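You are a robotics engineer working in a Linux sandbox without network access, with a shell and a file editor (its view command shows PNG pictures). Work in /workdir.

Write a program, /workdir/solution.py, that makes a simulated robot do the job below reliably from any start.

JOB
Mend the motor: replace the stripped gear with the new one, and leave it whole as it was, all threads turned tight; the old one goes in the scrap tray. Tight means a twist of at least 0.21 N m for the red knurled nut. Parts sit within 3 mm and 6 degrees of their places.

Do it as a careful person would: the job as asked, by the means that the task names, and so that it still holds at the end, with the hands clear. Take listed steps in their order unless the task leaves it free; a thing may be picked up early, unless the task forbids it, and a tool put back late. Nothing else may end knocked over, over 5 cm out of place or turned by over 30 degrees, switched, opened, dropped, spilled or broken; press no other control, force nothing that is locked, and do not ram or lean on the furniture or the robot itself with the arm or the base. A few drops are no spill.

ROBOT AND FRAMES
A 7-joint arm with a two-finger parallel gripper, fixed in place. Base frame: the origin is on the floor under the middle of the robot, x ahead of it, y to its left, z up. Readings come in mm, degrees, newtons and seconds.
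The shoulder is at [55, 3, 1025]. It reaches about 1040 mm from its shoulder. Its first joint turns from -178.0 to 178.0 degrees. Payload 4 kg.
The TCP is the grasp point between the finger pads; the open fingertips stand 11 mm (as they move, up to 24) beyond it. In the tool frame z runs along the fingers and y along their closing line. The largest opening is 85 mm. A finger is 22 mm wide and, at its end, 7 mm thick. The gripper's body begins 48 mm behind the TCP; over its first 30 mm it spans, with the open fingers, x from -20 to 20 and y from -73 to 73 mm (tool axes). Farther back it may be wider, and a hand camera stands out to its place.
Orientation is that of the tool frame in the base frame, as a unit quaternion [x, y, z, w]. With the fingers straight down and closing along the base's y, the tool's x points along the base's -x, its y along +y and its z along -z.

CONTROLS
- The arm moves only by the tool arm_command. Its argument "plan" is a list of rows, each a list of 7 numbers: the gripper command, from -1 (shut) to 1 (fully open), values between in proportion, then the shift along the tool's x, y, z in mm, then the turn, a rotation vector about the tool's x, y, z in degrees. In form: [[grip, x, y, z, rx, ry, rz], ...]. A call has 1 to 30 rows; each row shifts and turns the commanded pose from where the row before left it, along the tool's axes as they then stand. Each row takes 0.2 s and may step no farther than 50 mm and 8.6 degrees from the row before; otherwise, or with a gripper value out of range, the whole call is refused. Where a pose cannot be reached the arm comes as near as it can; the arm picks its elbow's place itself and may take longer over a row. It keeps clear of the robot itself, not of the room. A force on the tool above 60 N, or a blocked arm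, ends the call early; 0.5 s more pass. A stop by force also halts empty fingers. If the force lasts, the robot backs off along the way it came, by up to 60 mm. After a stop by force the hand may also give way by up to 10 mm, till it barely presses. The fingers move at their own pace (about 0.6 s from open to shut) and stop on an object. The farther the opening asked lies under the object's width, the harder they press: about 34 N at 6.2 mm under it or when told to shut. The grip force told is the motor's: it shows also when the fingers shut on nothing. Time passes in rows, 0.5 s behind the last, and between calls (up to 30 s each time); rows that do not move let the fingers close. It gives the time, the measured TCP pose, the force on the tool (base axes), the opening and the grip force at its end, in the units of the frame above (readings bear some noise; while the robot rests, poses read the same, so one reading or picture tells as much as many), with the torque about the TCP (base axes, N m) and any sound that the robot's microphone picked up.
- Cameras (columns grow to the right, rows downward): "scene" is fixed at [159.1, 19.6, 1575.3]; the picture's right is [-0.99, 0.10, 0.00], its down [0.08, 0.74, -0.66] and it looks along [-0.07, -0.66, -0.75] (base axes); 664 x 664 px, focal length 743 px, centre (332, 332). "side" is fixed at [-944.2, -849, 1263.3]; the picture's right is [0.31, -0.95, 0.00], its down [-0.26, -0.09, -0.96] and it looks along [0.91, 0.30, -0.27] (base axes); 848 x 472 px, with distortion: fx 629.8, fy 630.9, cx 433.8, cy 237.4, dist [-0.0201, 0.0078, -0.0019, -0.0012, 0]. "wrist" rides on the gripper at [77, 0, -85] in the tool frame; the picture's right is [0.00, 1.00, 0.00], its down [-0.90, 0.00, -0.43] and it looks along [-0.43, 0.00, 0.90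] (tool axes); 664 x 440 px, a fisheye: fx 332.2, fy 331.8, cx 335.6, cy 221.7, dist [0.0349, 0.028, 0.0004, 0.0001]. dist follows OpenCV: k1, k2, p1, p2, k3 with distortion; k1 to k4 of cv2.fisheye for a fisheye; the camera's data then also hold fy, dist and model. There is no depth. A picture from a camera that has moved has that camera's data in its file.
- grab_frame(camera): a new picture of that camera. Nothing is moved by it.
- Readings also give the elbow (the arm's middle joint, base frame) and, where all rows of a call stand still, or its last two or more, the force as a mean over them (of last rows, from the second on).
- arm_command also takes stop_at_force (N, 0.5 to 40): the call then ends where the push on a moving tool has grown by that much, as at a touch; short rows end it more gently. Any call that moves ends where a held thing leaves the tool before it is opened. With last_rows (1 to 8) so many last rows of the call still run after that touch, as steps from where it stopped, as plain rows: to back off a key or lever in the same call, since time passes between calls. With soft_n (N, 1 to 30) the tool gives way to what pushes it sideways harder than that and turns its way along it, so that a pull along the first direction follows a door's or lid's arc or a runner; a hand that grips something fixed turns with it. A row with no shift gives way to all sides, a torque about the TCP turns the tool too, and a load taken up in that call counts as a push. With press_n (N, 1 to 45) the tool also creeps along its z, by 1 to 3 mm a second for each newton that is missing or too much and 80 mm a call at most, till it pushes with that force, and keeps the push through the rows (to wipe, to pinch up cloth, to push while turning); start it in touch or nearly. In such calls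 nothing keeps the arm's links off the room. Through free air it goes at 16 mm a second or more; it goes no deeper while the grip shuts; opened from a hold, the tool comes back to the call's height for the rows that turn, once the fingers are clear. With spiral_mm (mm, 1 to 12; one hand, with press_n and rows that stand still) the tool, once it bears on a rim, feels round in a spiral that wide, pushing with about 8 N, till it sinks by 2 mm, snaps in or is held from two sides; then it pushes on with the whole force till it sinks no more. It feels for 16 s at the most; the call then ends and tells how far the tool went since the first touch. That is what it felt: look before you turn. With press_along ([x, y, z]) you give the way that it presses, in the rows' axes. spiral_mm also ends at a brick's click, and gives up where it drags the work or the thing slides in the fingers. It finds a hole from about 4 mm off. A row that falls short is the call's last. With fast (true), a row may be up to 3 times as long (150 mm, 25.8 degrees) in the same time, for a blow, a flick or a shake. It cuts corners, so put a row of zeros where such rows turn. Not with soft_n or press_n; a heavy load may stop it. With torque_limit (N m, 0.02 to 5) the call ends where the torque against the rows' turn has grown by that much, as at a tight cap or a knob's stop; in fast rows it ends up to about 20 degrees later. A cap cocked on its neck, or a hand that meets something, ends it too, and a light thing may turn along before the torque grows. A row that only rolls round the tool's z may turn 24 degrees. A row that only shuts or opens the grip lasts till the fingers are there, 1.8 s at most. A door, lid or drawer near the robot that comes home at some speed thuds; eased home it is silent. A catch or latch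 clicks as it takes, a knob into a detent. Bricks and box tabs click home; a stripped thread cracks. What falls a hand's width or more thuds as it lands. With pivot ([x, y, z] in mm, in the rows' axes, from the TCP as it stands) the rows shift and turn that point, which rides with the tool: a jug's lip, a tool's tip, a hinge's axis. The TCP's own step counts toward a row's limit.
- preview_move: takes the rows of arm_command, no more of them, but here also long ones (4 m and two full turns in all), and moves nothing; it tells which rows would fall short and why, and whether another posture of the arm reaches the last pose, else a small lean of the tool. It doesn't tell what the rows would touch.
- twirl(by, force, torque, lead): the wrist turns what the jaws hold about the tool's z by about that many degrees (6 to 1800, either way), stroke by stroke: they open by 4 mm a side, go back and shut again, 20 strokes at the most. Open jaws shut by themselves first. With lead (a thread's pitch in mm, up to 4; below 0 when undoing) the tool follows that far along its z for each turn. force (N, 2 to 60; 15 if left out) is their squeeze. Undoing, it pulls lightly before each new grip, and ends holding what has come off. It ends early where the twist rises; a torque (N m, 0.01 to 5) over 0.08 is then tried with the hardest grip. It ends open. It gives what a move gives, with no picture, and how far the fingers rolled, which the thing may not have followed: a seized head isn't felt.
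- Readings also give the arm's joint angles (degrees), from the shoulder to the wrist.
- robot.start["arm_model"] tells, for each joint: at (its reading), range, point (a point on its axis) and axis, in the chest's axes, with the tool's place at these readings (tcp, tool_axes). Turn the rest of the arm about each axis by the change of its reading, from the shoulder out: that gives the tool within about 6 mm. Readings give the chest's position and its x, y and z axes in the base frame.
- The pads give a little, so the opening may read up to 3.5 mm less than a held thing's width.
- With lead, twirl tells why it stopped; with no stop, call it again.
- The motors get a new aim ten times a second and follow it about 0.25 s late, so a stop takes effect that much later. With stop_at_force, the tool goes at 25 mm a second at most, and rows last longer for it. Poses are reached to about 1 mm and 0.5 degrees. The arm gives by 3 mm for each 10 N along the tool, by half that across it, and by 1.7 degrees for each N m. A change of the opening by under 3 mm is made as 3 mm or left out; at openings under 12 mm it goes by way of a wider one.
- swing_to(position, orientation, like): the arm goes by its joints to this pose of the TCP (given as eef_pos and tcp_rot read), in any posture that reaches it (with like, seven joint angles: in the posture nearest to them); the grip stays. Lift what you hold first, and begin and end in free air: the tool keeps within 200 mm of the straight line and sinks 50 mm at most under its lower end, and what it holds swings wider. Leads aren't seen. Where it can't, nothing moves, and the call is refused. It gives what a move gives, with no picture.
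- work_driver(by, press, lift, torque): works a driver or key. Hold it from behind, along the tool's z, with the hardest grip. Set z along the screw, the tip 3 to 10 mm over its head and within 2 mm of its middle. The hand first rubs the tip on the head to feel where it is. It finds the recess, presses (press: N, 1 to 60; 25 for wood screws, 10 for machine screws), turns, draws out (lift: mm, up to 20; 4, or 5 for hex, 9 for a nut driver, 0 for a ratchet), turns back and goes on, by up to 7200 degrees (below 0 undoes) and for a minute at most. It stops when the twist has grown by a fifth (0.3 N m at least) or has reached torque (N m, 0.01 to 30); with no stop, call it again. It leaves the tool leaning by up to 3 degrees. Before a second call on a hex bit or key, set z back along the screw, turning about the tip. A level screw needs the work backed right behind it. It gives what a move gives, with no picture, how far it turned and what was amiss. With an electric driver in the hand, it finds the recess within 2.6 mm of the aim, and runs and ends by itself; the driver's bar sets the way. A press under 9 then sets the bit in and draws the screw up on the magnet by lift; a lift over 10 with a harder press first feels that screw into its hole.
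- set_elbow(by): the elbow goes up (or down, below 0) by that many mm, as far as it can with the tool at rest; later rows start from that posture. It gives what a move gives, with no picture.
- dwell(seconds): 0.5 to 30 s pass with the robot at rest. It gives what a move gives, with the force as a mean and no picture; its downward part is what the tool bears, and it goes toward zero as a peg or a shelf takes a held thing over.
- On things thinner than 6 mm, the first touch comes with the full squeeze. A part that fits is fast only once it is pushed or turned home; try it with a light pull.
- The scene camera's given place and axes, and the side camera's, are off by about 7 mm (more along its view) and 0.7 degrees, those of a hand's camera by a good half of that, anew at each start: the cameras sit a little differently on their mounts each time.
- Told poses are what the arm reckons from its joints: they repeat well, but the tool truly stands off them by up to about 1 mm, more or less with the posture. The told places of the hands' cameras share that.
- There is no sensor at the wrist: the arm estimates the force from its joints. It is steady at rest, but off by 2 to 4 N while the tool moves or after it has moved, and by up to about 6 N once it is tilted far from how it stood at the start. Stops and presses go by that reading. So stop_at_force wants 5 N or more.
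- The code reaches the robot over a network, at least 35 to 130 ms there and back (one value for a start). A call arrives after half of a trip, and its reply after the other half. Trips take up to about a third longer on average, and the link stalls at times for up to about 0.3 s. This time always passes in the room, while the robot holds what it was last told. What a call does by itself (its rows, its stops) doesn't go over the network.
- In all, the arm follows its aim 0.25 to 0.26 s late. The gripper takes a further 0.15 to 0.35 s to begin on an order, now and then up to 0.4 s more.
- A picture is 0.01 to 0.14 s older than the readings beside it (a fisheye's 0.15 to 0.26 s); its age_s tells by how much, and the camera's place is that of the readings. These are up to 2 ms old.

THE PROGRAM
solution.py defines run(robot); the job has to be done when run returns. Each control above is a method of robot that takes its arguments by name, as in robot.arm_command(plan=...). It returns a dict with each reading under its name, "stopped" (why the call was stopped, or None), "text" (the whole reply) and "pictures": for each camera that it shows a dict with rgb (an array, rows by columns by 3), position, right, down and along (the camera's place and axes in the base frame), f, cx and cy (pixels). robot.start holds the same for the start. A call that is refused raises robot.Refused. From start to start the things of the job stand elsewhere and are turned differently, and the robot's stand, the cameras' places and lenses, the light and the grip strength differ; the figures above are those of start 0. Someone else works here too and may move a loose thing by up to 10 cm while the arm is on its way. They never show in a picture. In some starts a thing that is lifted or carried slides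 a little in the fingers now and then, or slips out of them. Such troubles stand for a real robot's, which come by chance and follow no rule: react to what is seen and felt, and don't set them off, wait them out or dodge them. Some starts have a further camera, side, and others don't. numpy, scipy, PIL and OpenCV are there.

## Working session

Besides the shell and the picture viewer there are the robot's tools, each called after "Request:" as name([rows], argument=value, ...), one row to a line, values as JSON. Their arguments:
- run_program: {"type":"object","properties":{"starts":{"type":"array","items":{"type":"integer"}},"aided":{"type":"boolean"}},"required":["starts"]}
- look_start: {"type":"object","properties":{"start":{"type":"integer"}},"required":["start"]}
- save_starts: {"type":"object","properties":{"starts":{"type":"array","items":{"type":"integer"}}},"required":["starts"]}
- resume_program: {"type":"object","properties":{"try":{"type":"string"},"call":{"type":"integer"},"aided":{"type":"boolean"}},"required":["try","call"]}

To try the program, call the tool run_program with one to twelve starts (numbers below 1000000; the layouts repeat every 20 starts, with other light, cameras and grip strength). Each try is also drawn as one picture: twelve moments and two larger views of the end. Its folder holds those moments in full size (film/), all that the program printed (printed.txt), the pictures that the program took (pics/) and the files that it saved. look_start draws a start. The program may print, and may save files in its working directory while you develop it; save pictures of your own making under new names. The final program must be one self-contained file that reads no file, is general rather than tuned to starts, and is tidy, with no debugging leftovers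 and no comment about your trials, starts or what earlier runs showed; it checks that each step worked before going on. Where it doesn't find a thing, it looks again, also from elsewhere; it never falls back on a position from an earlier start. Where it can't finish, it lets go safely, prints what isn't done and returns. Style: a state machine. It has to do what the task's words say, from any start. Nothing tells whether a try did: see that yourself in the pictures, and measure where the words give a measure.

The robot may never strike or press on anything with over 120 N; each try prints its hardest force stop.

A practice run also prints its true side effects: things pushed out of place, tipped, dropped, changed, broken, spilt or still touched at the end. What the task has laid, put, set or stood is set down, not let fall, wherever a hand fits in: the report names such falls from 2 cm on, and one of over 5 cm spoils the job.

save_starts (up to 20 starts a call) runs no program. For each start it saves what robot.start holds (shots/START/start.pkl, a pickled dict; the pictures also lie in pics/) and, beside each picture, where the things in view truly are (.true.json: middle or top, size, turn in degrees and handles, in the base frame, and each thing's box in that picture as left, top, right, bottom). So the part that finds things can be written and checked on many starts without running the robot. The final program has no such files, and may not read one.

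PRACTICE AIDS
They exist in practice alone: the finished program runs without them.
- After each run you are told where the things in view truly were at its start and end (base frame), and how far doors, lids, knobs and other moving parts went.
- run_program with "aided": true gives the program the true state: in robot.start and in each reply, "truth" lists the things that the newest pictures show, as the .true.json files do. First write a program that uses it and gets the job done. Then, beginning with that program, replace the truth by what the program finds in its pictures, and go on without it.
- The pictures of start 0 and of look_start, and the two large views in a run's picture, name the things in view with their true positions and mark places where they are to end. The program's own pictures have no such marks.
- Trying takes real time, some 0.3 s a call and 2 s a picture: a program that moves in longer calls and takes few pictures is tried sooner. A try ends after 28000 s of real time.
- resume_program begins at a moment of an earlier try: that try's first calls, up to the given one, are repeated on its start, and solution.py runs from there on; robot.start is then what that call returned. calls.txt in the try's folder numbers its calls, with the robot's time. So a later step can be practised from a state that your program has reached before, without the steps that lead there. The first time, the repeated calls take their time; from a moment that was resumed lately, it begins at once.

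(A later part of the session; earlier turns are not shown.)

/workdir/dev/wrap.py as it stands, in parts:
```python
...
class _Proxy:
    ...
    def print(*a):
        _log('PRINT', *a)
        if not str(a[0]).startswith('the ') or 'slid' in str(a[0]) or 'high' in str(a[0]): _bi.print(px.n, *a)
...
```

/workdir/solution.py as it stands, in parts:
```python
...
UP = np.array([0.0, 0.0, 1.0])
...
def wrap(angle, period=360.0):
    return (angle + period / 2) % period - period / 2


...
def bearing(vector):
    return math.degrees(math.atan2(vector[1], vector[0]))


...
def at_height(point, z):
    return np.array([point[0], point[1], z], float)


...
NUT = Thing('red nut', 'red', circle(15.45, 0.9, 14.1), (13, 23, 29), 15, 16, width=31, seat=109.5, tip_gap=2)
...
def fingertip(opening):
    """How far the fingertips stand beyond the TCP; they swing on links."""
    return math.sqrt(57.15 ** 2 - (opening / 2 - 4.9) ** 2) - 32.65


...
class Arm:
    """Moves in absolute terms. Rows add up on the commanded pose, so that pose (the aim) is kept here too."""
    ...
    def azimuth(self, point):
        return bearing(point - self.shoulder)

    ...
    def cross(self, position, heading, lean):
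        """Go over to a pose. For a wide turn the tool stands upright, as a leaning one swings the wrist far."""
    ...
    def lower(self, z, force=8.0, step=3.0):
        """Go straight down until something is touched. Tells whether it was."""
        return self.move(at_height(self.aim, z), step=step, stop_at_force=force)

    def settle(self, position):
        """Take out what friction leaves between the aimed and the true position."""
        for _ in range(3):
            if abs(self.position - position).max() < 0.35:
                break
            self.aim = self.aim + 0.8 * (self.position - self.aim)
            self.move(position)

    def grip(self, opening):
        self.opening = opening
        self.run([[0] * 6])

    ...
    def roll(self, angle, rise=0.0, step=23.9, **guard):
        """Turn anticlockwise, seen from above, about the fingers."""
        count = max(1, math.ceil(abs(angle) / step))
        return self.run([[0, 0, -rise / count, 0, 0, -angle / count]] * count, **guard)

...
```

View /workdir/runs/020_start106/film.png

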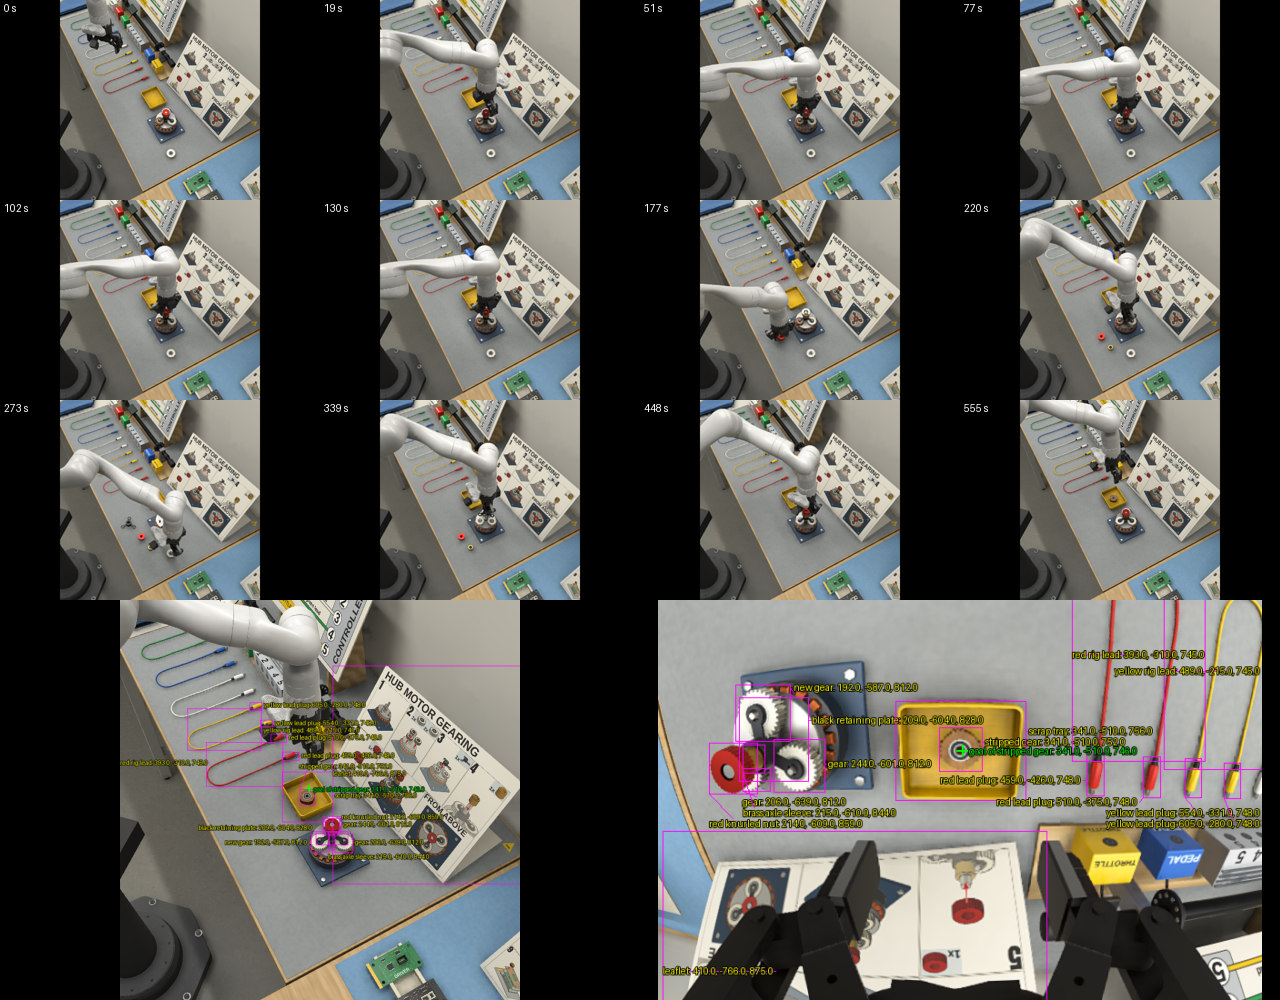

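Request:
run_program(starts=[110,111,112,113,114,115,116,117,118,119], aided=false)

```text
start 110: the program ran to its end; ended at 511 s after 319 calls; force stops 0; side effects: none; picture: runs/021_start110/film.png
truly, at the start (base frame, mm): new gear middle [36.0, -575.0, 748.0], turned -61.0 degrees; gear middle [206.0, -639.0, 812.0], turned -135.0 degrees; gear middle [244.0, -601.0, 812.0], turned -135.0 degrees; black retaining plate middle [209.0, -603.0, 828.0], turned -135.0 degrees; brass axle sleeve middle [214.0, -609.0, 844.0], turned -135.0 degrees; red knurled nut middle [214.0, -609.0, 859.0], turned -135.0 degrees; stripped gear middle [192.0, -587.0, 812.0], turned -135.0 degrees; scrap tray top [341.0, -510.0, 746.0], turned -135.0 degrees; red rig lead middle [393.0, -310.0, 745.0]; red lead plug middle [459.0, -426.0, 748.0], turned -135.0 degrees; red lead plug middle [510.0, -375.0, 748.0], turned -135.0 degrees; yellow rig lead middle [489.0, -215.0, 745.0]; yellow lead plug middle [554.0, -331.0, 748.0], turned -135.0 degrees; scrap tray middle [341.0, -510.0, 756.0], turned -135.0 degrees; yellow lead plug middle [605.0, -280.0, 748.0], turned -135.0 degrees
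truly, at the end (base frame, mm): new gear middle [192.0, -587.0, 812.0], turned -60.0 degrees; gear middle [206.0, -639.0, 812.0], turned -135.0 degrees; gear middle [244.0, -601.0, 812.0], turned -135.0 degrees; black retaining plate middle [209.0, -604.0, 828.0], turned -135.0 degrees; brass axle sleeve middle [215.0, -609.0, 844.0], turned -135.0 degrees; red knurled nut middle [214.0, -609.0, 859.0], turned 73.0 degrees; stripped gear middle [342.0, -509.0, 752.0], turned -136.0 degrees; scrap tray top [341.0, -510.0, 746.0], turned -135.0 degrees; scrap tray middle [341.0, -510.0, 756.0], turned -135.0 degrees; red lead plug middle [459.0, -426.0, 748.0], turned -135.0 degrees; leaflet middle [378.0, -759.0, 875.0], turned -136.0 degrees; red rig lead middle [393.0, -310.0, 745.0]; red lead plug middle [510.0, -375.0, 748.0], turned -135.0 degrees; yellow lead plug middle [554.0, -331.0, 748.0], turned -135.0 degrees; yellow rig lead middle [489.0, -215.0, 745.0]; yellow lead plug middle [605.0, -280.0, 748.0], turned -135.0 degrees
the red nut is on the mat
the brass sleeve is on the mat
the retaining plate is on the mat
the stripped gear is in the scrap tray
the new gear is on the motor
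the retaining plate is on the motor
the brass sleeve is on the motor
the red nut is on the motor
the stripped gear is in the scrap tray
The motor is mended: new gear in, nut tight, stripped gear in the scrap tray.

start 111: the program ran to its end; ended at 564 s after 355 calls; force stops 0; side effects: none; picture: runs/021_start111/film.png
truly, at the start (base frame, mm): new gear middle [341.0, -722.0, 748.0], turned 115.0 degrees; gear middle [277.0, -639.0, 812.0], turned -135.0 degrees; gear middle [315.0, -601.0, 812.0], turned -135.0 degrees; black retaining plate middle [279.0, -603.0, 828.0], turned -135.0 degrees; brass axle sleeve middle [285.0, -609.0, 844.0], turned -135.0 degrees; red knurled nut middle [285.0, -609.0, 859.0], turned -135.0 degrees; stripped gear middle [263.0, -587.0, 812.0], turned -135.0 degrees; scrap tray top [412.0, -510.0, 746.0], turned -135.0 degrees; yellow rig lead middle [560.0, -215.0, 745.0]; red rig lead middle [464.0, -310.0, 745.0]; yellow lead plug middle [625.0, -331.0, 748.0], turned -135.0 degrees; yellow lead plug middle [676.0, -280.0, 748.0], turned -135.0 degrees; red lead plug middle [580.0, -375.0, 748.0], turned -135.0 degrees; red lead plug middle [529.0, -426.0, 748.0], turned -135.0 degrees; scrap tray middle [412.0, -510.0, 756.0], turned -135.0 degrees
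truly, at the end (base frame, mm): new gear middle [263.0, -587.0, 812.0], turned 116.0 degrees; gear middle [277.0, -639.0, 812.0], turned -135.0 degrees; gear middle [315.0, -601.0, 812.0], turned -135.0 degrees; black retaining plate middle [280.0, -604.0, 828.0], turned -135.0 degrees; brass axle sleeve middle [285.0, -609.0, 844.0], turned -135.0 degrees; red knurled nut middle [285.0, -609.0, 859.0], turned 70.0 degrees; stripped gear middle [412.0, -508.0, 752.0], turned -135.0 degrees; scrap tray top [412.0, -510.0, 746.0], turned -135.0 degrees; scrap tray middle [412.0, -510.0, 756.0], turned -135.0 degrees; red lead plug middle [529.0, -426.0, 748.0], turned -135.0 degrees; red rig lead middle [464.0, -310.0, 745.0]; red lead plug middle [580.0, -375.0, 748.0], turned -135.0 degrees; leaflet middle [482.0, -802.0, 875.0], turned -131.0 degrees; yellow lead plug middle [625.0, -331.0, 748.0], turned -135.0 degrees; yellow rig lead middle [560.0, -215.0, 745.0]; yellow lead plug middle [676.0, -280.0, 748.0], turned -135.0 degrees
the red nut is on the mat
the brass sleeve is on the mat
the retaining plate is on the mat
the stripped gear is in the scrap tray
the new gear is on the motor
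the retaining plate is on the motor
the brass sleeve is on the motor
the red nut is on the motor
the stripped gear is in the scrap tray
The motor is mended: new gear in, nut tight, stripped gear in the scrap tray.

start 112: the program ran to its end; ended at 536 s after 336 calls; force stops 0; side effects: none; picture: runs/021_start112/film.png
truly, at the start (base frame, mm): new gear middle [86.0, -463.0, 748.0], turned 146.0 degrees; gear middle [277.0, -427.0, 812.0], turned -135.0 degrees; gear middle [315.0, -389.0, 812.0], turned -135.0 degrees; black retaining plate middle [279.0, -391.0, 828.0], turned -135.0 degrees; brass axle sleeve middle [285.0, -397.0, 844.0], turned -135.0 degrees; red knurled nut middle [285.0, -397.0, 859.0], turned -135.0 degrees; stripped gear middle [263.0, -375.0, 812.0], turned -135.0 degrees; scrap tray top [412.0, -298.0, 746.0], turned -135.0 degrees; scrap tray middle [412.0, -298.0, 756.0], turned -135.0 degrees
truly, at the end (base frame, mm): new gear middle [263.0, -375.0, 812.0], turned -124.0 degrees; gear middle [277.0, -427.0, 812.0], turned -135.0 degrees; gear middle [315.0, -389.0, 812.0], turned -135.0 degrees; black retaining plate middle [280.0, -392.0, 828.0], turned -135.0 degrees; brass axle sleeve middle [285.0, -397.0, 844.0], turned -135.0 degrees; red knurled nut middle [285.0, -397.0, 859.0], turned 68.0 degrees; stripped gear middle [412.0, -299.0, 752.0], turned -135.0 degrees; scrap tray top [412.0, -298.0, 746.0], turned -135.0 degrees; scrap tray middle [412.0, -298.0, 756.0], turned -135.0 degrees; red lead plug middle [529.0, -214.0, 748.0], turned -135.0 degrees; red rig lead middle [464.0, -98.0, 745.0]; red lead plug middle [580.0, -163.0, 748.0], turned -135.0 degrees; leaflet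 middle [482.0, -596.0, 875.0], turned -136.0 degrees; yellow lead plug middle [625.0, -119.0, 748.0], turned -135.0 degrees; yellow rig lead middle [560.0, -2.0, 745.0]; yellow lead plug middle [676.0, -68.0, 748.0], turned -135.0 degrees
the red nut is on the mat
the brass sleeve is on the mat
the retaining plate is on the mat
the stripped gear is in the scrap tray
the new gear is on the motor
the retaining plate is on the motor
the brass sleeve is on the motor
the red nut is on the motor
the stripped gear is in the scrap tray
The motor is mended: new gear in, nut tight, stripped gear in the scrap tray.

start 113: the program ran to its end; ended at 557 s after 341 calls; force stops 0; side effects: none; picture: runs/021_start113/film.png
truly, at the start (base frame, mm): new gear middle [129.0, -604.0, 748.0], turned 125.0 degrees; gear middle [241.0, -533.0, 812.0], turned -135.0 degrees; gear middle [279.0, -495.0, 812.0], turned -135.0 degrees; black retaining plate middle [244.0, -497.0, 828.0], turned -135.0 degrees; brass axle sleeve middle [250.0, -503.0, 844.0], turned -135.0 degrees; red knurled nut middle [250.0, -503.0, 859.0], turned -135.0 degrees; stripped gear middle [228.0, -481.0, 812.0], turned -135.0 degrees; scrap tray top [135.0, -438.0, 746.0], turned -122.0 degrees; red lead plug middle [494.0, -320.0, 748.0], turned -135.0 degrees; red rig lead middle [429.0, -204.0, 745.0]; scrap tray middle [135.0, -438.0, 756.0], turned -122.0 degrees; red lead plug middle [545.0, -269.0, 748.0], turned -135.0 degrees; yellow lead plug middle [589.0, -225.0, 748.0], turned -135.0 degrees; leaflet middle [444.0, -689.0, 875.0], turned -127.0 degrees; yellow rig lead middle [524.0, -108.0, 745.0]
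truly, at the end (base frame, mm): new gear middle [228.0, -481.0, 812.0], turned 124.0 degrees; gear middle [241.0, -533.0, 812.0], turned -135.0 degrees; gear middle [279.0, -495.0, 812.0], turned -135.0 degrees; black retaining plate middle [244.0, -498.0, 828.0], turned -134.0 degrees; brass axle sleeve middle [250.0, -504.0, 844.0], turned -4.0 degrees; red knurled nut middle [250.0, -503.0, 859.0], turned 70.0 degrees; stripped gear middle [136.0, -438.0, 752.0], turned -123.0 degrees; scrap tray top [135.0, -438.0, 746.0], turned -122.0 degrees; scrap tray middle [135.0, -438.0, 756.0], turned -122.0 degrees; green driver board middle [26.0, -702.0, 761.0], turned -45.0 degrees; leaflet middle [444.0, -689.0, 875.0], turned -127.0 degrees; black interface board middle [-36.0, -764.0, 761.0], turned -45.0 degrees; board rest middle [-34.0, -766.0, 749.0], turned -135.0 degrees; red rig lead middle [429.0, -204.0, 745.0]; red lead plug middle [494.0, -320.0, 748.0], turned -135.0 degrees
the red nut is on the mat
the brass sleeve is on the mat
the retaining plate is on the mat
the stripped gear is in the scrap tray
the new gear is on the motor
the retaining plate is on the motor
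GRASP: the fingers missed the brass sleeve
the brass sleeve is on the motor
the red nut is on the motor
the stripped gear is in the scrap tray
The motor is mended: new gear in, nut tight, stripped gear in the scrap tray.

start 114: the program ran to its end; ended at 568 s after 336 calls; force stops 0; side effects: none; picture: runs/021_start114/film.png
truly, at the start (base frame, mm): new gear middle [451.0, -393.0, 748.0], turned 165.0 degrees; gear middle [418.0, -568.0, 812.0], turned -135.0 degrees; gear middle [456.0, -530.0, 812.0], turned -135.0 degrees; black retaining plate middle [421.0, -533.0, 828.0], turned -135.0 degrees; brass axle sleeve middle [426.0, -538.0, 844.0], turned -135.0 degrees; red knurled nut middle [426.0, -538.0, 859.0], turned -135.0 degrees; stripped gear middle [404.0, -516.0, 812.0], turned -135.0 degrees; scrap tray top [554.0, -439.0, 746.0], turned -135.0 degrees; scrap tray middle [554.0, -439.0, 756.0], turned -135.0 degrees
truly, at the end (base frame, mm): new gear middle [404.0, -517.0, 812.0], turned -179.0 degrees; gear middle [418.0, -568.0, 812.0], turned -135.0 degrees; gear middle [456.0, -530.0, 812.0], turned -135.0 degrees; black retaining plate middle [421.0, -533.0, 828.0], turned -134.0 degrees; brass axle sleeve middle [427.0, -539.0, 844.0], turned -152.0 degrees; red knurled nut middle [426.0, -538.0, 859.0], turned -150.0 degrees; stripped gear middle [553.0, -440.0, 752.0], turned -136.0 degrees; scrap tray top [554.0, -439.0, 746.0], turned -135.0 degrees; scrap tray middle [554.0, -439.0, 756.0], turned -135.0 degrees; red lead plug middle [671.0, -356.0, 748.0], turned -135.0 degrees; red rig lead middle [605.0, -239.0, 745.0]; red lead plug middle [722.0, -305.0, 748.0], turned -135.0 degrees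; leaflet middle [619.0, -713.0, 875.0], turned -134.0 degrees; yellow lead plug middle [766.0, -260.0, 748.0], turned -135.0 degrees; yellow rig lead middle [701.0, -144.0, 745.0]; yellow lead plug middle [817.0, -209.0, 748.0], turned -135.0 degrees
the red nut is on the mat
the brass sleeve is on the mat
the retaining plate is on the mat
the stripped gear is in the scrap tray
GRASP: the fingers missed the new gear
the new gear is on the motor
the retaining plate is on the motor
the brass sleeve is on the motor
the red nut is on the motor
the stripped gear is in the scrap tray
The motor is mended: new gear in, nut tight, stripped gear in the scrap tray.

start 115: the program ran to its end; ended at 600 s after 373 calls; force stops 0; side effects: none; picture: runs/021_start115/film.png
truly, at the start (base frame, mm): new gear middle [388.0, -615.0, 748.0], turned 110.0 degrees; gear middle [277.0, -568.0, 812.0], turned -135.0 degrees; gear middle [315.0, -530.0, 812.0], turned -135.0 degrees; black retaining plate middle [279.0, -533.0, 828.0], turned -135.0 degrees; brass axle sleeve middle [285.0, -538.0, 844.0], turned -135.0 degrees; red knurled nut middle [285.0, -538.0, 859.0], turned -135.0 degrees; stripped gear middle [263.0, -516.0, 812.0], turned -135.0 degrees; scrap tray top [412.0, -439.0, 746.0], turned -135.0 degrees; scrap tray middle [412.0, -439.0, 756.0], turned -135.0 degrees
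truly, at the end (base frame, mm): new gear middle [263.0, -516.0, 812.0], turned 121.0 degrees; gear middle [277.0, -568.0, 812.0], turned -135.0 degrees; gear middle [315.0, -530.0, 812.0], turned -135.0 degrees; black retaining plate middle [280.0, -533.0, 828.0], turned -135.0 degrees; brass axle sleeve middle [285.0, -538.0, 844.0], turned -135.0 degrees; red knurled nut middle [285.0, -538.0, 859.0], turned 62.0 degrees; stripped gear middle [412.0, -440.0, 752.0], turned -135.0 degrees; scrap tray top [412.0, -439.0, 746.0], turned -135.0 degrees; scrap tray middle [412.0, -439.0, 756.0], turned -135.0 degrees; red lead plug middle [529.0, -356.0, 748.0], turned -135.0 degrees; red rig lead middle [464.0, -239.0, 745.0]; red lead plug middle [580.0, -305.0, 748.0], turned -135.0 degrees; leaflet middle [487.0, -735.0, 875.0], turned -133.0 degrees; yellow lead plug middle [625.0, -260.0, 748.0], turned -135.0 degrees; yellow rig lead middle [560.0, -144.0, 745.0]; yellow lead plug middle [676.0, -209.0, 748.0], turned -135.0 degrees
the red nut is on the mat
the brass sleeve is on the mat
the retaining plate is on the mat
the stripped gear is in the scrap tray
GRASP: the fingers missed the new gear
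the new gear is on the motor
the retaining plate is on the motor
the brass sleeve is on the motor
the red nut is on the motor
the stripped gear is in the scrap tray
The motor is mended: new gear in, nut tight, stripped gear in the scrap tray.

start 116: the program ran to its end; ended at 523 s after 331 calls; force stops 0; side effects: none; picture: runs/021_start116/film.png
truly, at the start (base frame, mm): new gear middle [262.0, -618.0, 748.0], turned -91.0 degrees; gear middle [206.0, -568.0, 812.0], turned -135.0 degrees; gear middle [244.0, -530.0, 812.0], turned -135.0 degrees; black retaining plate middle [209.0, -533.0, 828.0], turned -135.0 degrees; brass axle sleeve middle [214.0, -538.0, 844.0], turned -135.0 degrees; red knurled nut middle [214.0, -538.0, 859.0], turned -135.0 degrees; stripped gear middle [192.0, -516.0, 812.0], turned -135.0 degrees; scrap tray top [341.0, -439.0, 746.0], turned -135.0 degrees; scrap tray middle [341.0, -439.0, 756.0], turned -135.0 degrees; red lead plug middle [459.0, -356.0, 748.0], turned -135.0 degrees; red rig lead middle [393.0, -239.0, 745.0]; red lead plug middle [510.0, -305.0, 748.0], turned -135.0 degrees; yellow lead plug middle [554.0, -260.0, 748.0], turned -135.0 degrees; yellow rig lead middle [489.0, -144.0, 745.0]; leaflet middle [427.0, -736.0, 875.0], turned -135.0 degrees
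truly, at the end (base frame, mm): new gear middle [193.0, -516.0, 812.0], turned 89.0 degrees; gear middle [206.0, -568.0, 812.0], turned -135.0 degrees; gear middle [244.0, -530.0, 812.0], turned -135.0 degrees; black retaining plate middle [209.0, -533.0, 828.0], turned -135.0 degrees; brass axle sleeve middle [215.0, -538.0, 844.0], turned -135.0 degrees; red knurled nut middle [214.0, -538.0, 859.0], turned 70.0 degrees; stripped gear middle [342.0, -439.0, 752.0], turned -135.0 degrees; scrap tray top [341.0, -439.0, 746.0], turned -135.0 degrees; scrap tray middle [341.0, -439.0, 756.0], turned -135.0 degrees; red lead plug middle [459.0, -356.0, 748.0], turned -135.0 degrees; red rig lead middle [393.0, -239.0, 745.0]; red lead plug middle [510.0, -305.0, 748.0], turned -135.0 degrees; leaflet middle [427.0, -736.0, 875.0], turned -135.0 degrees; yellow lead plug middle [554.0, -260.0, 748.0], turned -135.0 degrees; yellow rig lead middle [489.0, -144.0, 745.0]; yellow lead plug middle [605.0, -209.0, 748.0], turned -135.0 degrees
the red nut is on the mat
the brass sleeve is on the mat
the retaining plate is on the mat
the stripped gear is in the scrap tray
the new gear is on the motor
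the retaining plate is on the motor
the brass sleeve is on the motor
the red nut is on the motor
the stripped gear is in the scrap tray
The motor is mended: new gear in, nut tight, stripped gear in the scrap tray.

start 117: the program ran to its end; ended at 560 s after 367 calls; force stops 0; side effects: none; picture: runs/021_start117/film.png
truly, at the start (base frame, mm): new gear middle [216.0, -731.0, 748.0], turned 125.0 degrees; gear middle [242.0, -603.0, 812.0], turned -135.0 degrees; gear middle [280.0, -565.0, 812.0], turned -135.0 degrees; black retaining plate middle [244.0, -568.0, 828.0], turned -135.0 degrees; brass axle sleeve middle [250.0, -573.0, 844.0], turned -135.0 degrees; red knurled nut middle [250.0, -573.0, 859.0], turned -135.0 degrees; stripped gear middle [228.0, -552.0, 812.0], turned -135.0 degrees; scrap tray top [377.0, -474.0, 746.0], turned -135.0 degrees; scrap tray middle [377.0, -474.0, 756.0], turned -135.0 degrees; green driver board middle [26.0, -773.0, 761.0], turned -45.0 degrees
truly, at the end (base frame, mm): new gear middle [228.0, -552.0, 812.0], turned 140.0 degrees; gear middle [242.0, -603.0, 812.0], turned -135.0 degrees; gear middle [280.0, -565.0, 812.0], turned -135.0 degrees; black retaining plate middle [244.0, -568.0, 828.0], turned -135.0 degrees; brass axle sleeve middle [250.0, -574.0, 844.0], turned -135.0 degrees; red knurled nut middle [250.0, -573.0, 859.0], turned 70.0 degrees; stripped gear middle [376.0, -474.0, 752.0], turned -134.0 degrees; scrap tray top [377.0, -474.0, 746.0], turned -135.0 degrees; scrap tray middle [377.0, -474.0, 756.0], turned -135.0 degrees; red lead plug middle [494.0, -391.0, 748.0], turned -135.0 degrees; red rig lead middle [429.0, -275.0, 745.0]; red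 lead plug middle [545.0, -340.0, 748.0], turned -135.0 degrees; leaflet middle [416.0, -742.0, 875.0], turned -135.0 degrees; yellow lead plug middle [590.0, -295.0, 748.0], turned -135.0 degrees; yellow rig lead middle [524.0, -179.0, 745.0]; yellow lead plug middle [640.0, -244.0, 748.0], turned -135.0 degrees
the red nut is on the mat
the brass sleeve is on the mat
the retaining plate is on the mat
the stripped gear is in the scrap tray
the new gear is on the motor
the retaining plate is on the motor
the brass sleeve is on the motor
the red nut is on the motor
the stripped gear is in the scrap tray
The motor is mended: new gear in, nut tight, stripped gear in the scrap tray.

start 118: the program ran to its end; ended at 571 s after 350 calls; force stops 0; side effects: none; picture: runs/021_start118/film.png
truly, at the start (base frame, mm): new gear middle [106.0, -709.0, 748.0], turned 142.0 degrees; gear middle [206.0, -639.0, 812.0], turned -135.0 degrees; gear middle [244.0, -601.0, 812.0], turned -135.0 degrees; black retaining plate middle [209.0, -603.0, 828.0], turned -135.0 degrees; brass axle sleeve middle [214.0, -609.0, 844.0], turned -135.0 degrees; red knurled nut middle [214.0, -609.0, 859.0], turned -135.0 degrees; stripped gear middle [192.0, -587.0, 812.0], turned -135.0 degrees; scrap tray top [342.0, -510.0, 746.0], turned -135.0 degrees
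truly, at the end (base frame, mm): new gear middle [193.0, -587.0, 812.0], turned 143.0 degrees; gear middle [206.0, -639.0, 812.0], turned -135.0 degrees; gear middle [244.0, -601.0, 812.0], turned -135.0 degrees; black retaining plate middle [209.0, -603.0, 828.0], turned -135.0 degrees; brass axle sleeve middle [215.0, -609.0, 844.0], turned -135.0 degrees; red knurled nut middle [214.0, -609.0, 859.0], turned 67.0 degrees; stripped gear middle [341.0, -509.0, 752.0], turned -135.0 degrees; scrap tray top [342.0, -510.0, 746.0], turned -135.0 degrees; scrap tray middle [342.0, -510.0, 756.0], turned -135.0 degrees; red lead plug middle [459.0, -426.0, 748.0], turned -135.0 degrees; leaflet middle [368.0, -762.0, 875.0], turned -137.0 degrees; red rig lead middle [393.0, -310.0, 745.0]; red lead plug middle [510.0, -375.0, 748.0], turned -135.0 degrees; yellow lead plug middle [554.0, -331.0, 748.0], turned -135.0 degrees; yellow rig lead middle [489.0, -214.0, 745.0]; yellow lead plug middle [605.0, -280.0, 748.0], turned -135.0 degrees
the red nut is on the mat
the brass sleeve is on the mat
the retaining plate is on the mat
the stripped gear is in the scrap tray
the new gear is on the motor
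the retaining plate is on the motor
the brass sleeve is on the motor
the red nut is on the motor
the stripped gear is in the scrap tray
The motor is mended: new gear in, nut tight, stripped gear in the scrap tray.

start 119: the program ran to its end; ended at 525 s after 328 calls; force stops 0; side effects: none; picture: runs/021_start119/film.png
truly, at the start (base frame, mm): new gear middle [177.0, -544.0, 748.0], turned 63.0 degrees; gear middle [312.0, -533.0, 812.0], turned -135.0 degrees; gear middle [350.0, -495.0, 812.0], turned -135.0 degrees; black retaining plate middle [315.0, -497.0, 828.0], turned -135.0 degrees; brass axle sleeve middle [320.0, -503.0, 844.0], turned -135.0 degrees; red knurled nut middle [320.0, -503.0, 859.0], turned -135.0 degrees; stripped gear middle [298.0, -481.0, 812.0], turned -135.0 degrees; scrap tray top [448.0, -404.0, 746.0], turned -135.0 degrees
truly, at the end (base frame, mm): new gear middle [299.0, -481.0, 812.0], turned 63.0 degrees; gear middle [312.0, -533.0, 812.0], turned -135.0 degrees; gear middle [350.0, -495.0, 812.0], turned -135.0 degrees; black retaining plate middle [315.0, -498.0, 828.0], turned -135.0 degrees; brass axle sleeve middle [321.0, -503.0, 844.0], turned 180.0 degrees; red knurled nut middle [320.0, -503.0, 859.0], turned 63.0 degrees; stripped gear middle [447.0, -403.0, 752.0], turned -135.0 degrees; scrap tray top [448.0, -404.0, 746.0], turned -135.0 degrees; scrap tray middle [448.0, -404.0, 756.0], turned -135.0 degrees; red lead plug middle [565.0, -320.0, 748.0], turned -135.0 degrees; red rig lead middle [499.0, -204.0, 745.0]; red lead plug middle [616.0, -269.0, 748.0], turned -135.0 degrees; leaflet middle [496.0, -673.0, 875.0], turned -135.0 degrees; yellow lead plug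 middle [660.0, -225.0, 748.0], turned -135.0 degrees; yellow rig lead middle [595.0, -109.0, 745.0]; yellow lead plug middle [711.0, -174.0, 748.0], turned -135.0 degrees
the red nut is on the mat
the brass sleeve is on the mat
the retaining plate is on the mat
the stripped gear is in the scrap tray
the new gear is on the motor
the retaining plate is on the motor
the brass sleeve is on the motor
the red nut is on the motor
the stripped gear is in the scrap tray
The motor is mended: new gear in, nut tight, stripped gear in the scrap tray.
```

```bash
cd /workdir; cmp solution.py versions/final_v5.py && echo same; tail -22 runs/021_start114/calls.txt | cut -c1-200; for r in runs/02[01]_start*; do echo $r $(grep -c -i twirl $r/calls.txt) $(grep -c -i -E "crack|thud" $r/calls.txt); done; grep -il -E "crack" runs/01[6-9]*/log.txt
cat versions/final_v5.py > solution.py; cat >> solution.py <<'E'


def run(robot):
    arm = Arm(robot)
    foot = np.array({True: [426.0, -538.3, 742], False: [214.3, -609.0, 742]}[arm.position[0] > 480])
    arm.opening = 45
    heading = arm.azimuth(foot)
    arm.cross(at_height(foot, 930), heading, 0.0)
    tcp = foot + (NUT.seat + 2 + fingertip(31)) * UP
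    arm.lower(tcp[2]); arm.settle(tcp); arm.grip(0)
    def state():
        o = robot.dwell(seconds=0.6)
        return o['wrist_torque'][2], bearing(Rotation.from_quat(o['tcp_rot']).as_matrix()[:, 0])
    t0, h0 = state()
    print('width', arm.width, 'rest torque', t0)
    for sense in (-1, 1):
        out = []
        for k in range(5 if sense < 0 else 22):
            arm.roll(sense * (0.5 if sense < 0 or k < 14 else 3))
            t, h = state(); out.append((round(wrap(h - h0), 1), round(t - t0, 2)))
            if sense < 0 and abs(t - t0) > 0.3: break
        print('clockwise' if sense < 0 else 'anticlockwise', out)
E
```

```text
same
315 487.4 s arm_command
316 491.6 s arm_command
317 493.3 s arm_command
318 497.4 s arm_command
319 498.4 s arm_command
320 503.3 s arm_command
321 547.6 s twirl
322 548.7 s arm_command
323 549.8 s arm_command
324 551.0 s arm_command
325 551.7 s arm_command
326 557.8 s arm_command
327 560.7 s arm_command
328 561.4 s arm_command
329 562.7 s arm_command
330 563.5 s arm_command
331 564.5 s dwell
332 564.6 s grab_frame
333 566.3 s arm_command
334 567.4 s dwell
335 567.4 s grab_frame
336 568.4 s arm_command
runs/020_start100 1 0
runs/020_start101 1 0
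runs/020_start102 1 0
runs/020_start103 1 0
runs/020_start104 1 0
runs/020_start105 2 0
runs/020_start106 1 0
runs/020_start107 1 0
runs/020_start108 1 0
runs/020_start109 1 0
runs/021_start110 1 0
runs/021_start111 1 0
runs/021_start112 1 0
runs/021_start113 1 0
runs/021_start114 1 0
runs/021_start115 1 0
runs/021_start116 1 0
runs/021_start117 1 0
runs/021_start118 1 0
runs/021_start119 1 0
```

Request:
resume_program(try="021_start114", call=336)

```text
start 114: the program ran to its end; ended at 633 s after 59 calls; force stops 0; side effects: hub nut is still touched; picture: runs/022_start114/film.png
truly, at the start (base frame, mm): new gear middle [451.0, -393.0, 748.0], turned 165.0 degrees; gear middle [418.0, -568.0, 812.0], turned -135.0 degrees; gear middle [456.0, -530.0, 812.0], turned -135.0 degrees; black retaining plate middle [421.0, -533.0, 828.0], turned -135.0 degrees; brass axle sleeve middle [426.0, -538.0, 844.0], turned -135.0 degrees; red knurled nut middle [426.0, -538.0, 859.0], turned -135.0 degrees; stripped gear middle [404.0, -516.0, 812.0], turned -135.0 degrees; scrap tray top [554.0, -439.0, 746.0], turned -135.0 degrees; scrap tray middle [554.0, -439.0, 756.0], turned -135.0 degrees
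truly, at the end (base frame, mm): new gear middle [404.0, -517.0, 812.0], turned -179.0 degrees; gear middle [418.0, -568.0, 812.0], turned -135.0 degrees; gear middle [456.0, -530.0, 812.0], turned -135.0 degrees; black retaining plate middle [421.0, -533.0, 828.0], turned -134.0 degrees; brass axle sleeve middle [427.0, -539.0, 844.0], turned -150.0 degrees; red knurled nut middle [426.0, -538.0, 859.0], turned -134.0 degrees; stripped gear middle [553.0, -440.0, 752.0], turned -136.0 degrees; scrap tray top [554.0, -439.0, 746.0], turned -135.0 degrees; scrap tray middle [554.0, -439.0, 756.0], turned -135.0 degrees; leaflet middle [619.0, -713.0, 875.0], turned -134.0 degrees; green driver board middle [203.0, -738.0, 761.0], turned -45.0 degrees; red lead plug middle [671.0, -356.0, 748.0], turned -135.0 degrees; red rig lead middle [605.0, -239.0, 745.0]; red lead plug middle [722.0, -305.0, 748.0], turned -135.0 degrees; black interface board middle [141.0, -800.0, 761.0], turned -45.0 degrees; board rest middle [143.0, -802.0, 749.0], turned -135.0 degrees
width 31.6 rest torque -0.02
clockwise [(-0.2, 0.0), (-0.8, 0.12), (-1.0, 0.05), (-1.6, 0.24), (-2.2, 0.14)]
anticlockwise [(-2.1, -0.25), (-1.7, -0.23), (-1.3, -0.15), (-0.9, -0.34), (-0.3, -0.25), (0.3, -0.34), (0.8, -0.26), (1.3, -0.31), (1.9, -0.48), (2.3, -0.25), (2.8, -0.19), (3.3, -0.1), (3.8, -0.15), (4.4, -0.02), (7.5, -0.17), (10.3, -0.21), (13.1, -0.33), (16.0, -0.16), (19.0, -0.31), (22.2, -0.28), (25.3, -0.2), (28.3, -0.23)]
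```

Request:
resume_program(try="021_start110", call=319)

```text
start 110: the program ran to its end; ended at 575 s after 59 calls; force stops 0; side effects: hub nut is still touched; picture: runs/023_start110/film.png
truly, at the start (base frame, mm): new gear middle [36.0, -575.0, 748.0], turned -61.0 degrees; gear middle [206.0, -639.0, 812.0], turned -135.0 degrees; gear middle [244.0, -601.0, 812.0], turned -135.0 degrees; black retaining plate middle [209.0, -603.0, 828.0], turned -135.0 degrees; brass axle sleeve middle [214.0, -609.0, 844.0], turned -135.0 degrees; red knurled nut middle [214.0, -609.0, 859.0], turned -135.0 degrees; stripped gear middle [192.0, -587.0, 812.0], turned -135.0 degrees; scrap tray top [341.0, -510.0, 746.0], turned -135.0 degrees; red rig lead middle [393.0, -310.0, 745.0]; red lead plug middle [459.0, -426.0, 748.0], turned -135.0 degrees; red lead plug middle [510.0, -375.0, 748.0], turned -135.0 degrees; yellow rig lead middle [489.0, -215.0, 745.0]; yellow lead plug middle [554.0, -331.0, 748.0], turned -135.0 degrees; scrap tray middle [341.0, -510.0, 756.0], turned -135.0 degrees; yellow lead plug middle [605.0, -280.0, 748.0], turned -135.0 degrees
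truly, at the end (base frame, mm): new gear middle [192.0, -587.0, 812.0], turned -60.0 degrees; gear middle [206.0, -639.0, 812.0], turned -135.0 degrees; gear middle [244.0, -601.0, 812.0], turned -135.0 degrees; black retaining plate middle [209.0, -604.0, 828.0], turned -134.0 degrees; brass axle sleeve middle [215.0, -609.0, 844.0], turned -133.0 degrees; red knurled nut middle [214.0, -609.0, 859.0], turned 89.0 degrees; stripped gear middle [342.0, -509.0, 752.0], turned -136.0 degrees; scrap tray top [341.0, -510.0, 746.0], turned -135.0 degrees; scrap tray middle [341.0, -510.0, 756.0], turned -135.0 degrees; leaflet middle [378.0, -759.0, 875.0], turned -136.0 degrees; green driver board middle [-9.0, -808.0, 761.0], turned -45.0 degrees; red lead plug middle [459.0, -426.0, 748.0], turned -135.0 degrees; red rig lead middle [393.0, -310.0, 745.0]; red lead plug middle [510.0, -375.0, 748.0], turned -135.0 degrees; black interface board middle [-72.0, -870.0, 761.0], turned -45.0 degrees; board rest middle [-69.0, -873.0, 749.0], turned -135.0 degrees
width 31.7 rest torque -0.22
clockwise [(-0.3, 0.12), (-0.6, 0.18), (-1.3, 0.16), (-1.6, 0.11), (-2.0, 0.24)]
anticlockwise [(-2.0, 0.08), (-1.7, 0.16), (-1.3, -0.08), (-0.7, -0.1), (-0.3, -0.1), (0.3, -0.05), (0.7, 0.08), (1.1, -0.12), (1.6, 0.1), (2.3, -0.02), (2.8, -0.08), (3.2, -0.08), (3.8, -0.09), (4.3, -0.09), (7.5, 0.15), (10.2, 0.17), (13.5, 0.16), (16.3, 0.16), (19.3, 0.21), (22.5, 0.26), (25.2, 0.0), (28.6, -0.01)]
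```

```bash
cd /workdir; cp solution.py dev/torque_probe.py; cp versions/final_v5.py solution.py; cmp solution.py versions/final_v5.py && echo restored
```

```text
restored
```

```bash
cd /workdir; ls runs | awk -F_ '{print $1}' | uniq -c | tr '\n' ' '; for f in dev/e[1-6].py; do echo "== $f"; grep -n -i -E "twirl|torque" $f | cut -c1-200; done; grep -l -i -E "twirl|torque" runs/00*/printed.txt; for f in $(grep -l -i -E "twist" runs/00*/printed.txt | head -3); do echo $f; grep -i -B1 -A3 -E "twist" $f | cut -c1-250 | tail -40; done
```

```text
      1 002       1 003       1 004       2 005       4 006       2 007       4 008       4 009      12 010      12 011       3 012       8 013       1 014       8 015      12 016      10 017       4 018       4 019      10 020      10 021       1 022       1 023 == dev/e1.py
== dev/e2.py
20:        o = a.take(robot.twirl(by=-360, force=30, torque=0.6, lead=-1.5)); print(o['text'].replace('\n', ' | '))
== dev/e3.py
10:        o = a.take(robot.twirl(by=-360, force=20, lead=-1.75)); short(o)
== dev/e4.py
== dev/e5.py
75:        o = a.take(robot.twirl(by=900, force=15, torque=0.35, lead=1.75)); a.sync(); a.show('twirl'); log(o['text'].split('\n')[-3:])
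== dev/e6.py
22:            out.append((round(y, 1), thing(o, NUT)[0]['yaw'], o['wrist_torque'][2]))
24:            if abs(o['wrist_torque'][2]) > lim: break
26:    a.jaws(0); log('T0', a.o['wrist_torque'], a.o['gripper_force'])
29:    a.jaws(42); log('T0', a.o['wrist_torque']); a.jaws(0); log('T0', a.o['wrist_torque'])
32:    o = a.take(robot.twirl(by=900, force=15, torque=0.35, lead=1.75)); a.sync(); a.yaw += wrap(math.degrees(math.atan2(a.cR[1, 0], a.cR[0, 0])) - a.yaw); log('CURVE twirl', thing(o, NUT)[0]['yaw'],
33:    a.jaws(0); log('T0', a.o['wrist_torque'])
runs/002_start12/printed.txt
runs/003_start12/printed.txt
runs/004_start12/printed.txt
```

```bash
cd /workdir; cat dev/e6.py | cut -c1-260; grep -r -h -E "CURVE|T0" runs/00[4-6]*/*.txt | cut -c1-1500 | head -40
```

```text
def run(robot):
    try: work(robot)
    except Exception as e:
        import traceback; log(traceback.format_exc()); print('EXC', e)
def work(robot):
    a = Arm(robot)
    c = np.array(thing(robot.start, NUT)[0]['centre']); c[2] = 0
    yaw = thing(robot.start, NUT)[0]['yaw'] + 270; f = np.array([math.cos(math.radians(yaw)), math.sin(math.radians(yaw)), 0]); v = np.array([-f[1], f[0], 0])
    P = lambda u, w, z: c + u*f + w*v + [0, 0, z]
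    a.set(0); a.go(P(0, 0, 950), yaw + 40); a.go(P(0, 0, 900))
    for gap, step in ((8, 23.9), (4, 23.9), (2, 23.9), (2, 12)):
        for d in (239, -239):
            a.go(P(0, 0, 890.5 + gap)); y0 = a.yaw
            o = a.send(a.roll_rows(d, 0, step), 'diptest gap %d step %d' % (gap, step), stop_at_force=8)
            if o['stopped']: a.sync(); a.go(P(0, 0, 910)); a.go(P(0, 0, 910), y0 + d)
    a.set(42); a.go(P(0, 0, 905), yaw + 160); a.go(P(0, 0, 876.5)); a.settle(P(0, 0, 876.5)); a.watch = NUT
    def curve(tag, step, n, lim):
        out = []; t0 = None
        for k in range(n):
            a.watch = None; o = a.take(robot.arm_command(plan=[[-1, 0, 0, 0, 0, 0, -step]]))
            y = math.degrees(math.atan2(a.R[1, 0], a.R[0, 0]))
            out.append((round(y, 1), thing(o, NUT)[0]['yaw'], o['wrist_torque'][2]))
            if 'heard' in o['text']: out.append(o['text'].split('heard')[1][:20])
            if abs(o['wrist_torque'][2]) > lim: break
        a.sync(); a.yaw += wrap(y - a.yaw); log('CURVE', tag, out)
    a.jaws(0); log('T0', a.o['wrist_torque'], a.o['gripper_force'])
    curve('undo', 3, 16, 2)
    curve('redo', -3, 26, 0.62)
    a.jaws(42); log('T0', a.o['wrist_torque']); a.jaws(0); log('T0', a.o['wrist_torque'])
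    curve('undo', 3, 20, 2)
    a.send(a.roll_rows(90), 'roll'); a.jaws(42)
    o = a.take(robot.twirl(by=900, force=15, torque=0.35, lead=1.75)); a.sync(); a.yaw += wrap(math.degrees(math.atan2(a.cR[1, 0], a.cR[0, 0])) - a.yaw); log('CURVE twirl', thing(o, NUT)[0]['yaw'], o['text'].split('\n')[-3:])
    a.jaws(0); log('T0', a.o['wrist_torque'])
    curve('more', -1.5, 30, 0.9)
    a.jaws(42); a.go(P(0, 0, 920))
```

```bash
cd /workdir; grep -r -l "CURVE" runs/*/ 2>/dev/null | head; ls runs/00[2-6]*/ | head -60
```

```text
runs/007_start17/log.txt
runs/007_start17/solution.py
runs/007_start9/log.txt
runs/007_start9/solution.py
runs/002_start12/:
a0.pkl
a1.pkl
a1d.pkl
a1s.pkl
a2.pkl
a3.pkl
a3d.pkl
a3s.pkl
a4.pkl
a4d.pkl
a4s.pkl
a5.pkl
a6.pkl
calls.txt
film
film.png
pics
printed.txt
solution.py

runs/003_start12/:
b0.pkl
b1.pkl
calls.txt
film
film.png
pics
printed.txt
solution.py

runs/004_start12/:
b1.pkl
b1s.pkl
calls.txt
film
film.png
pics
printed.txt
solution.py

runs/005_start13/:
c00.pkl
c01.pkl
c02.pkl
c03.pkl
c04.pkl
c10.pkl
c11.pkl
c12a.pkl
c12b.pkl
c13.pkl
c14.pkl
c15.pkl
c16a.pkl
c16b.pkl
c17.pkl
c18.pkl
c19.pkl
c20a.pkl
```

```bash
cd /workdir; grep -h -E "CURVE|T0" runs/007_start17/log.txt runs/007_start9/log.txt | cut -c1-1200
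```

```text
T0 [0.05, -0.27, 0.15] 32.9
CURVE undo [(-62.1, -134.0, 0.03), (-59.1, -131.0, -0.14), (-56.2, -128.0, 0.06), (-53.3, -125.0, -0.01), (-50.2, -122.0, -0.04), (-47.1, -119.0, 0.03), (-44.3, -116.0, -0.08), (-41.1, -113.0, 0.09), (-38.1, -110.0, -0.02), (-34.9, -107.0, -0.04), (-32.2, -104.0, 0.05), (-29.2, -101.0, -0.1), (-26.2, -99.0, -0.05), (-23.2, -96.0, -0.04), (-20.0, -92.0, 0.06), (-17.1, -90.0, 0.1)]
CURVE redo [(-19.9, -92.0, -0.01), (-22.6, -95.0, -0.01), (-25.9, -99.0, 0.01), (-29.0, -102.0, 0.08), (-31.9, -105.0, -0.06), (-35.0, -108.0, 0.04), (-37.9, -111.0, -0.05), (-41.0, -114.0, 0.09), (-44.0, -117.0, 0.13), (-47.0, -120.0, 0.0), (-49.8, -123.0, -0.02), (-52.9, -126.0, 0.09), (-56.1, -129.0, 0.11), (-58.8, -132.0, 0.06), (-61.8, -135.0, 0.1), (-64.7, -138.0, 0.23), (-67.7, -141.0, 0.25), (-70.5, -143.0, 0.28), (-73.5, -146.0, 0.01), (-76.4, -149.0, 0.36), (-79.1, -152.0, 0.42), (-81.8, -154.0, 0.39), (-85.1, -157.0, 0.62), (-88.4, -157.0, 0.45), (-91.5, -157.0, 0.39), (-94.5, -158.0, 0.46)]
T0 [0.17, -0.1, 0.06]
T0 [0.08, -0.13, 0.1]
CURVE undo [(-92.3, -157.0, -0.17), (-89.4, -157.0, -0.17), (-86.1, -157.0, 0.02), (-83.5, -157.0, -0.22), (-80.7, -157.0, -0.42), (-78.0, -155.0, -0.54), (-74.5, -151.0, -0.21), (-71.4, -148.0, -0.11), (-68.5, -146.0, -0.14), (-65.3, -142.0, -0.17), (-62.5, -140.0, -0.02), (-59.2, -136.0, -0.01), (-56.1, -133.0, 0.09), (-53.3, -130.0, -0.02), (-50.2, -127.0, -0.03), (-47.3, -124.0, 0.05), (-44.0, -121.0, 0.12), (-41.1, -118.0, -0.02), (-38.1, -115.0, 0.04), (-35.1, -112.0, 0.03)]
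CURVE twirl -152.0 ['fingers rolled: 122.0', 'strokes: 3', 'stopped: the twist at the wrist rose to the torque asked for']
T0 [-0.21, -0.03, -0.04]
CURVE more [(-17.8, -153.0, 0.45), (-19.2, -154.0, 0.51), (-20.5, -154.0, 0.43), (-21.9, -155.0, 0.44), (-23.3, -156.0, 0.55), (-24.8, -157.0, 0.61), (-26.5, -158.0, 0.54), (-28.1, -158.0, 0.54), (-29.4, -158.0, 0.51), (-31.6, -159.0, 0.26), (-32.8, -159.0, 0.54), (-34.3, -159.0, 0.6), (-35.9, -159.0, 0.3), (-37.6, -160.0, 0.15), (-38.8, -160.0, 0.35), (-40.4, -160.0, 0.3), (-41.9, -160.0, 0.41), (-43.3, -160.0, 0.36), (-44.8, -160.0, 0.19), (-46.5, -160.0, 0.2), (-48.3, -160.0, 0.26), (-49.7, -160.0, 0.28), (-51.1, -160.0, 0.31), (-52.6, -160.0, 0.29), (-53.9, -160.0, 0.24), (-55.3, -160.0, 0.41), (-56.6, -160.0, 0.39), (-57.8, -161.0, 0.62), (-59.3, -161.0, 0.63), (-61.0, -161.0, 0.64)]
T0 [-0.14, 0.1, 0.09] 31.8
CURVE undo [(-17.1, -89.0, -0.11), (-14.3, -86.0, 0.05), (-11.3, -83.0, 0.08), (-8.0, -80.0, -0.04), (-5.2, -77.0, 0.03), (-2.1, -74.0, 0.12), (0.9, -71.0, 0.0), (4.1, -68.0, 0.12), (6.8, -65.0, -0.01), (10.0, -62.0, 0.04), (13.0, -59.0, 0.07), (16.1, -56.0, 0.07), (18.6, -54.0, 0.1), (21.9, -50.0, -0.03), (25.0, -47.0, 0.04), (28.0, -44.0, -0.01)]
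CURVE redo [(24.7, -48.0, 0.02), (22.0, -50.0, 0.01), (19.0, -53.0, 0.03), (16.1, -56.0, 0.07), (13.1, -59.0, 0.16), (9.9, -63.0, 0.07), (7.1, -65.0, 0.05), (4.1, -69.0, 0.04), (0.9, -72.0, 0.07), (-2.1, -75.0, 0.09), (-4.8, -77.0, 0.09), (-7.9, -81.0, 0.09), (-10.8, -84.0, 0.05), (-13.9, -87.0, 0.06), (-16.8, -90.0, 0.2), (-19.8, -93.0, 0.18), (-22.6, -95.0, 0.18), (-25.7, -98.0, 0.24), (-28.5, -101.0, 0.17), (-31.3, -104.0, 0.41), (-34.4, -107.0, 0.5), (-36.9, -109.0, 0.43), (-40.3, -110.0, 0.49), (-43.3, -111.0, 0.43), (-46.4, -111.0, 0.35), (-49.5, -111.0, 0.21)]
T0 [0.19, -0.15, 0.04]
T0 [0.23, -0.38, -0.07]
CURVE undo [(-47.3, -111.0, -0.24), (-44.4, -111.0, -0.04), (-41.4, -111.0, -0.1), (-38.4, -111.0, 0.01), (-35.6, -110.0, -0.38), (-32.9, -109.0, -0.43), (-29.7, -106.0, -0.24), (-26.5, -103.0, -0.19), (-23.2, -100.0, -0.18), (-20.3, -97.0, -0.01), (-17.2, -94.0, -0.08), (-14.4, -91.0, -0.05), (-11.3, -88.0, -0.14), (-8.1, -85.0, -0.05), (-4.9, -82.0, -0.02), (-1.9, -79.0, 0.02), (0.7, -76.0, -0.01), (3.9, -73.0, 0.04), (7.0, -70.0, 0.01), (9.8, -67.0, 0.13)]
CURVE twirl -107.0 ['fingers rolled: 122.0', 'strokes: 3', 'stopped: the twist at the wrist rose to the torque asked for']
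T0 [0.35, 0.3, 0.01]
CURVE more [(26.8, -108.0, 0.36), (25.3, -108.0, 0.43), (24.0, -109.0, 0.48), (22.7, -110.0, 0.57), (21.3, -111.0, 0.57), (19.5, -112.0, 0.6), (18.1, -113.0, 0.6), (16.3, -113.0, 0.46), (14.8, -113.0, 0.49), (12.9, -114.0, 0.2), (12.0, -114.0, 0.39), (10.1, -114.0, 0.35), (8.6, -114.0, 0.35), (7.0, -114.0, 0.48), (5.7, -114.0, 0.4), (3.8, -114.0, 0.3), (2.6, -114.0, 0.32), (0.9, -114.0, 0.31), (-0.3, -114.0, 0.3), (-2.1, -114.0, 0.24), (-3.6, -114.0, 0.04), (-5.2, -114.0, 0.03), (-6.4, -114.0, 0.31), (-7.9, -114.0, 0.38), (-9.3, -115.0, 0.47), (-10.7, -115.0, 0.51), (-11.9, -115.0, 0.55), (-13.4, -115.0, 0.59), (-14.8, -116.0, 0.53), (-16.4, -116.0, 0.41)]
```

```bash
cd /workdir; cat versions/final_v5.py > solution.py; cat >> solution.py <<'E'


def run(robot):
    arm = Arm(robot)
    nut = lambda o: [t for t in o['truth'] if t['name'] == 'red knurled nut'][0]
    foot = at_height(nut(robot.start)['centre'], 742)
    arm.opening = 45
    arm.cross(at_height(foot, 930), arm.azimuth(foot), 0.0)
    tcp = foot + (NUT.seat + 2 + fingertip(31)) * UP
    arm.lower(tcp[2]); arm.settle(tcp)
    for label, grip in (('free', 45 / 42.5 - 1), ('gripped', -1)):
        robot.arm_command(plan=[[grip, 0, 0, 0, 0, 0, 0]])
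        out = []
        for k in range(10):
            o = robot.arm_command(plan=[[grip, 0, 0, 0, 0, 0, 1.5]])
            out.append((nut(o)['yaw'], o['wrist_torque'][2]))
        print(label, out, 'mean torque %.2f' % np.mean([t for _, t in out[2:]]))
    robot.arm_command(plan=[[0.2, 0, 0, 0, 0, 0, 0]]); robot.arm_command(plan=[[0.2, 0, 0, -40, 0, 0, 0]])
E
```

```text
(no output)
```

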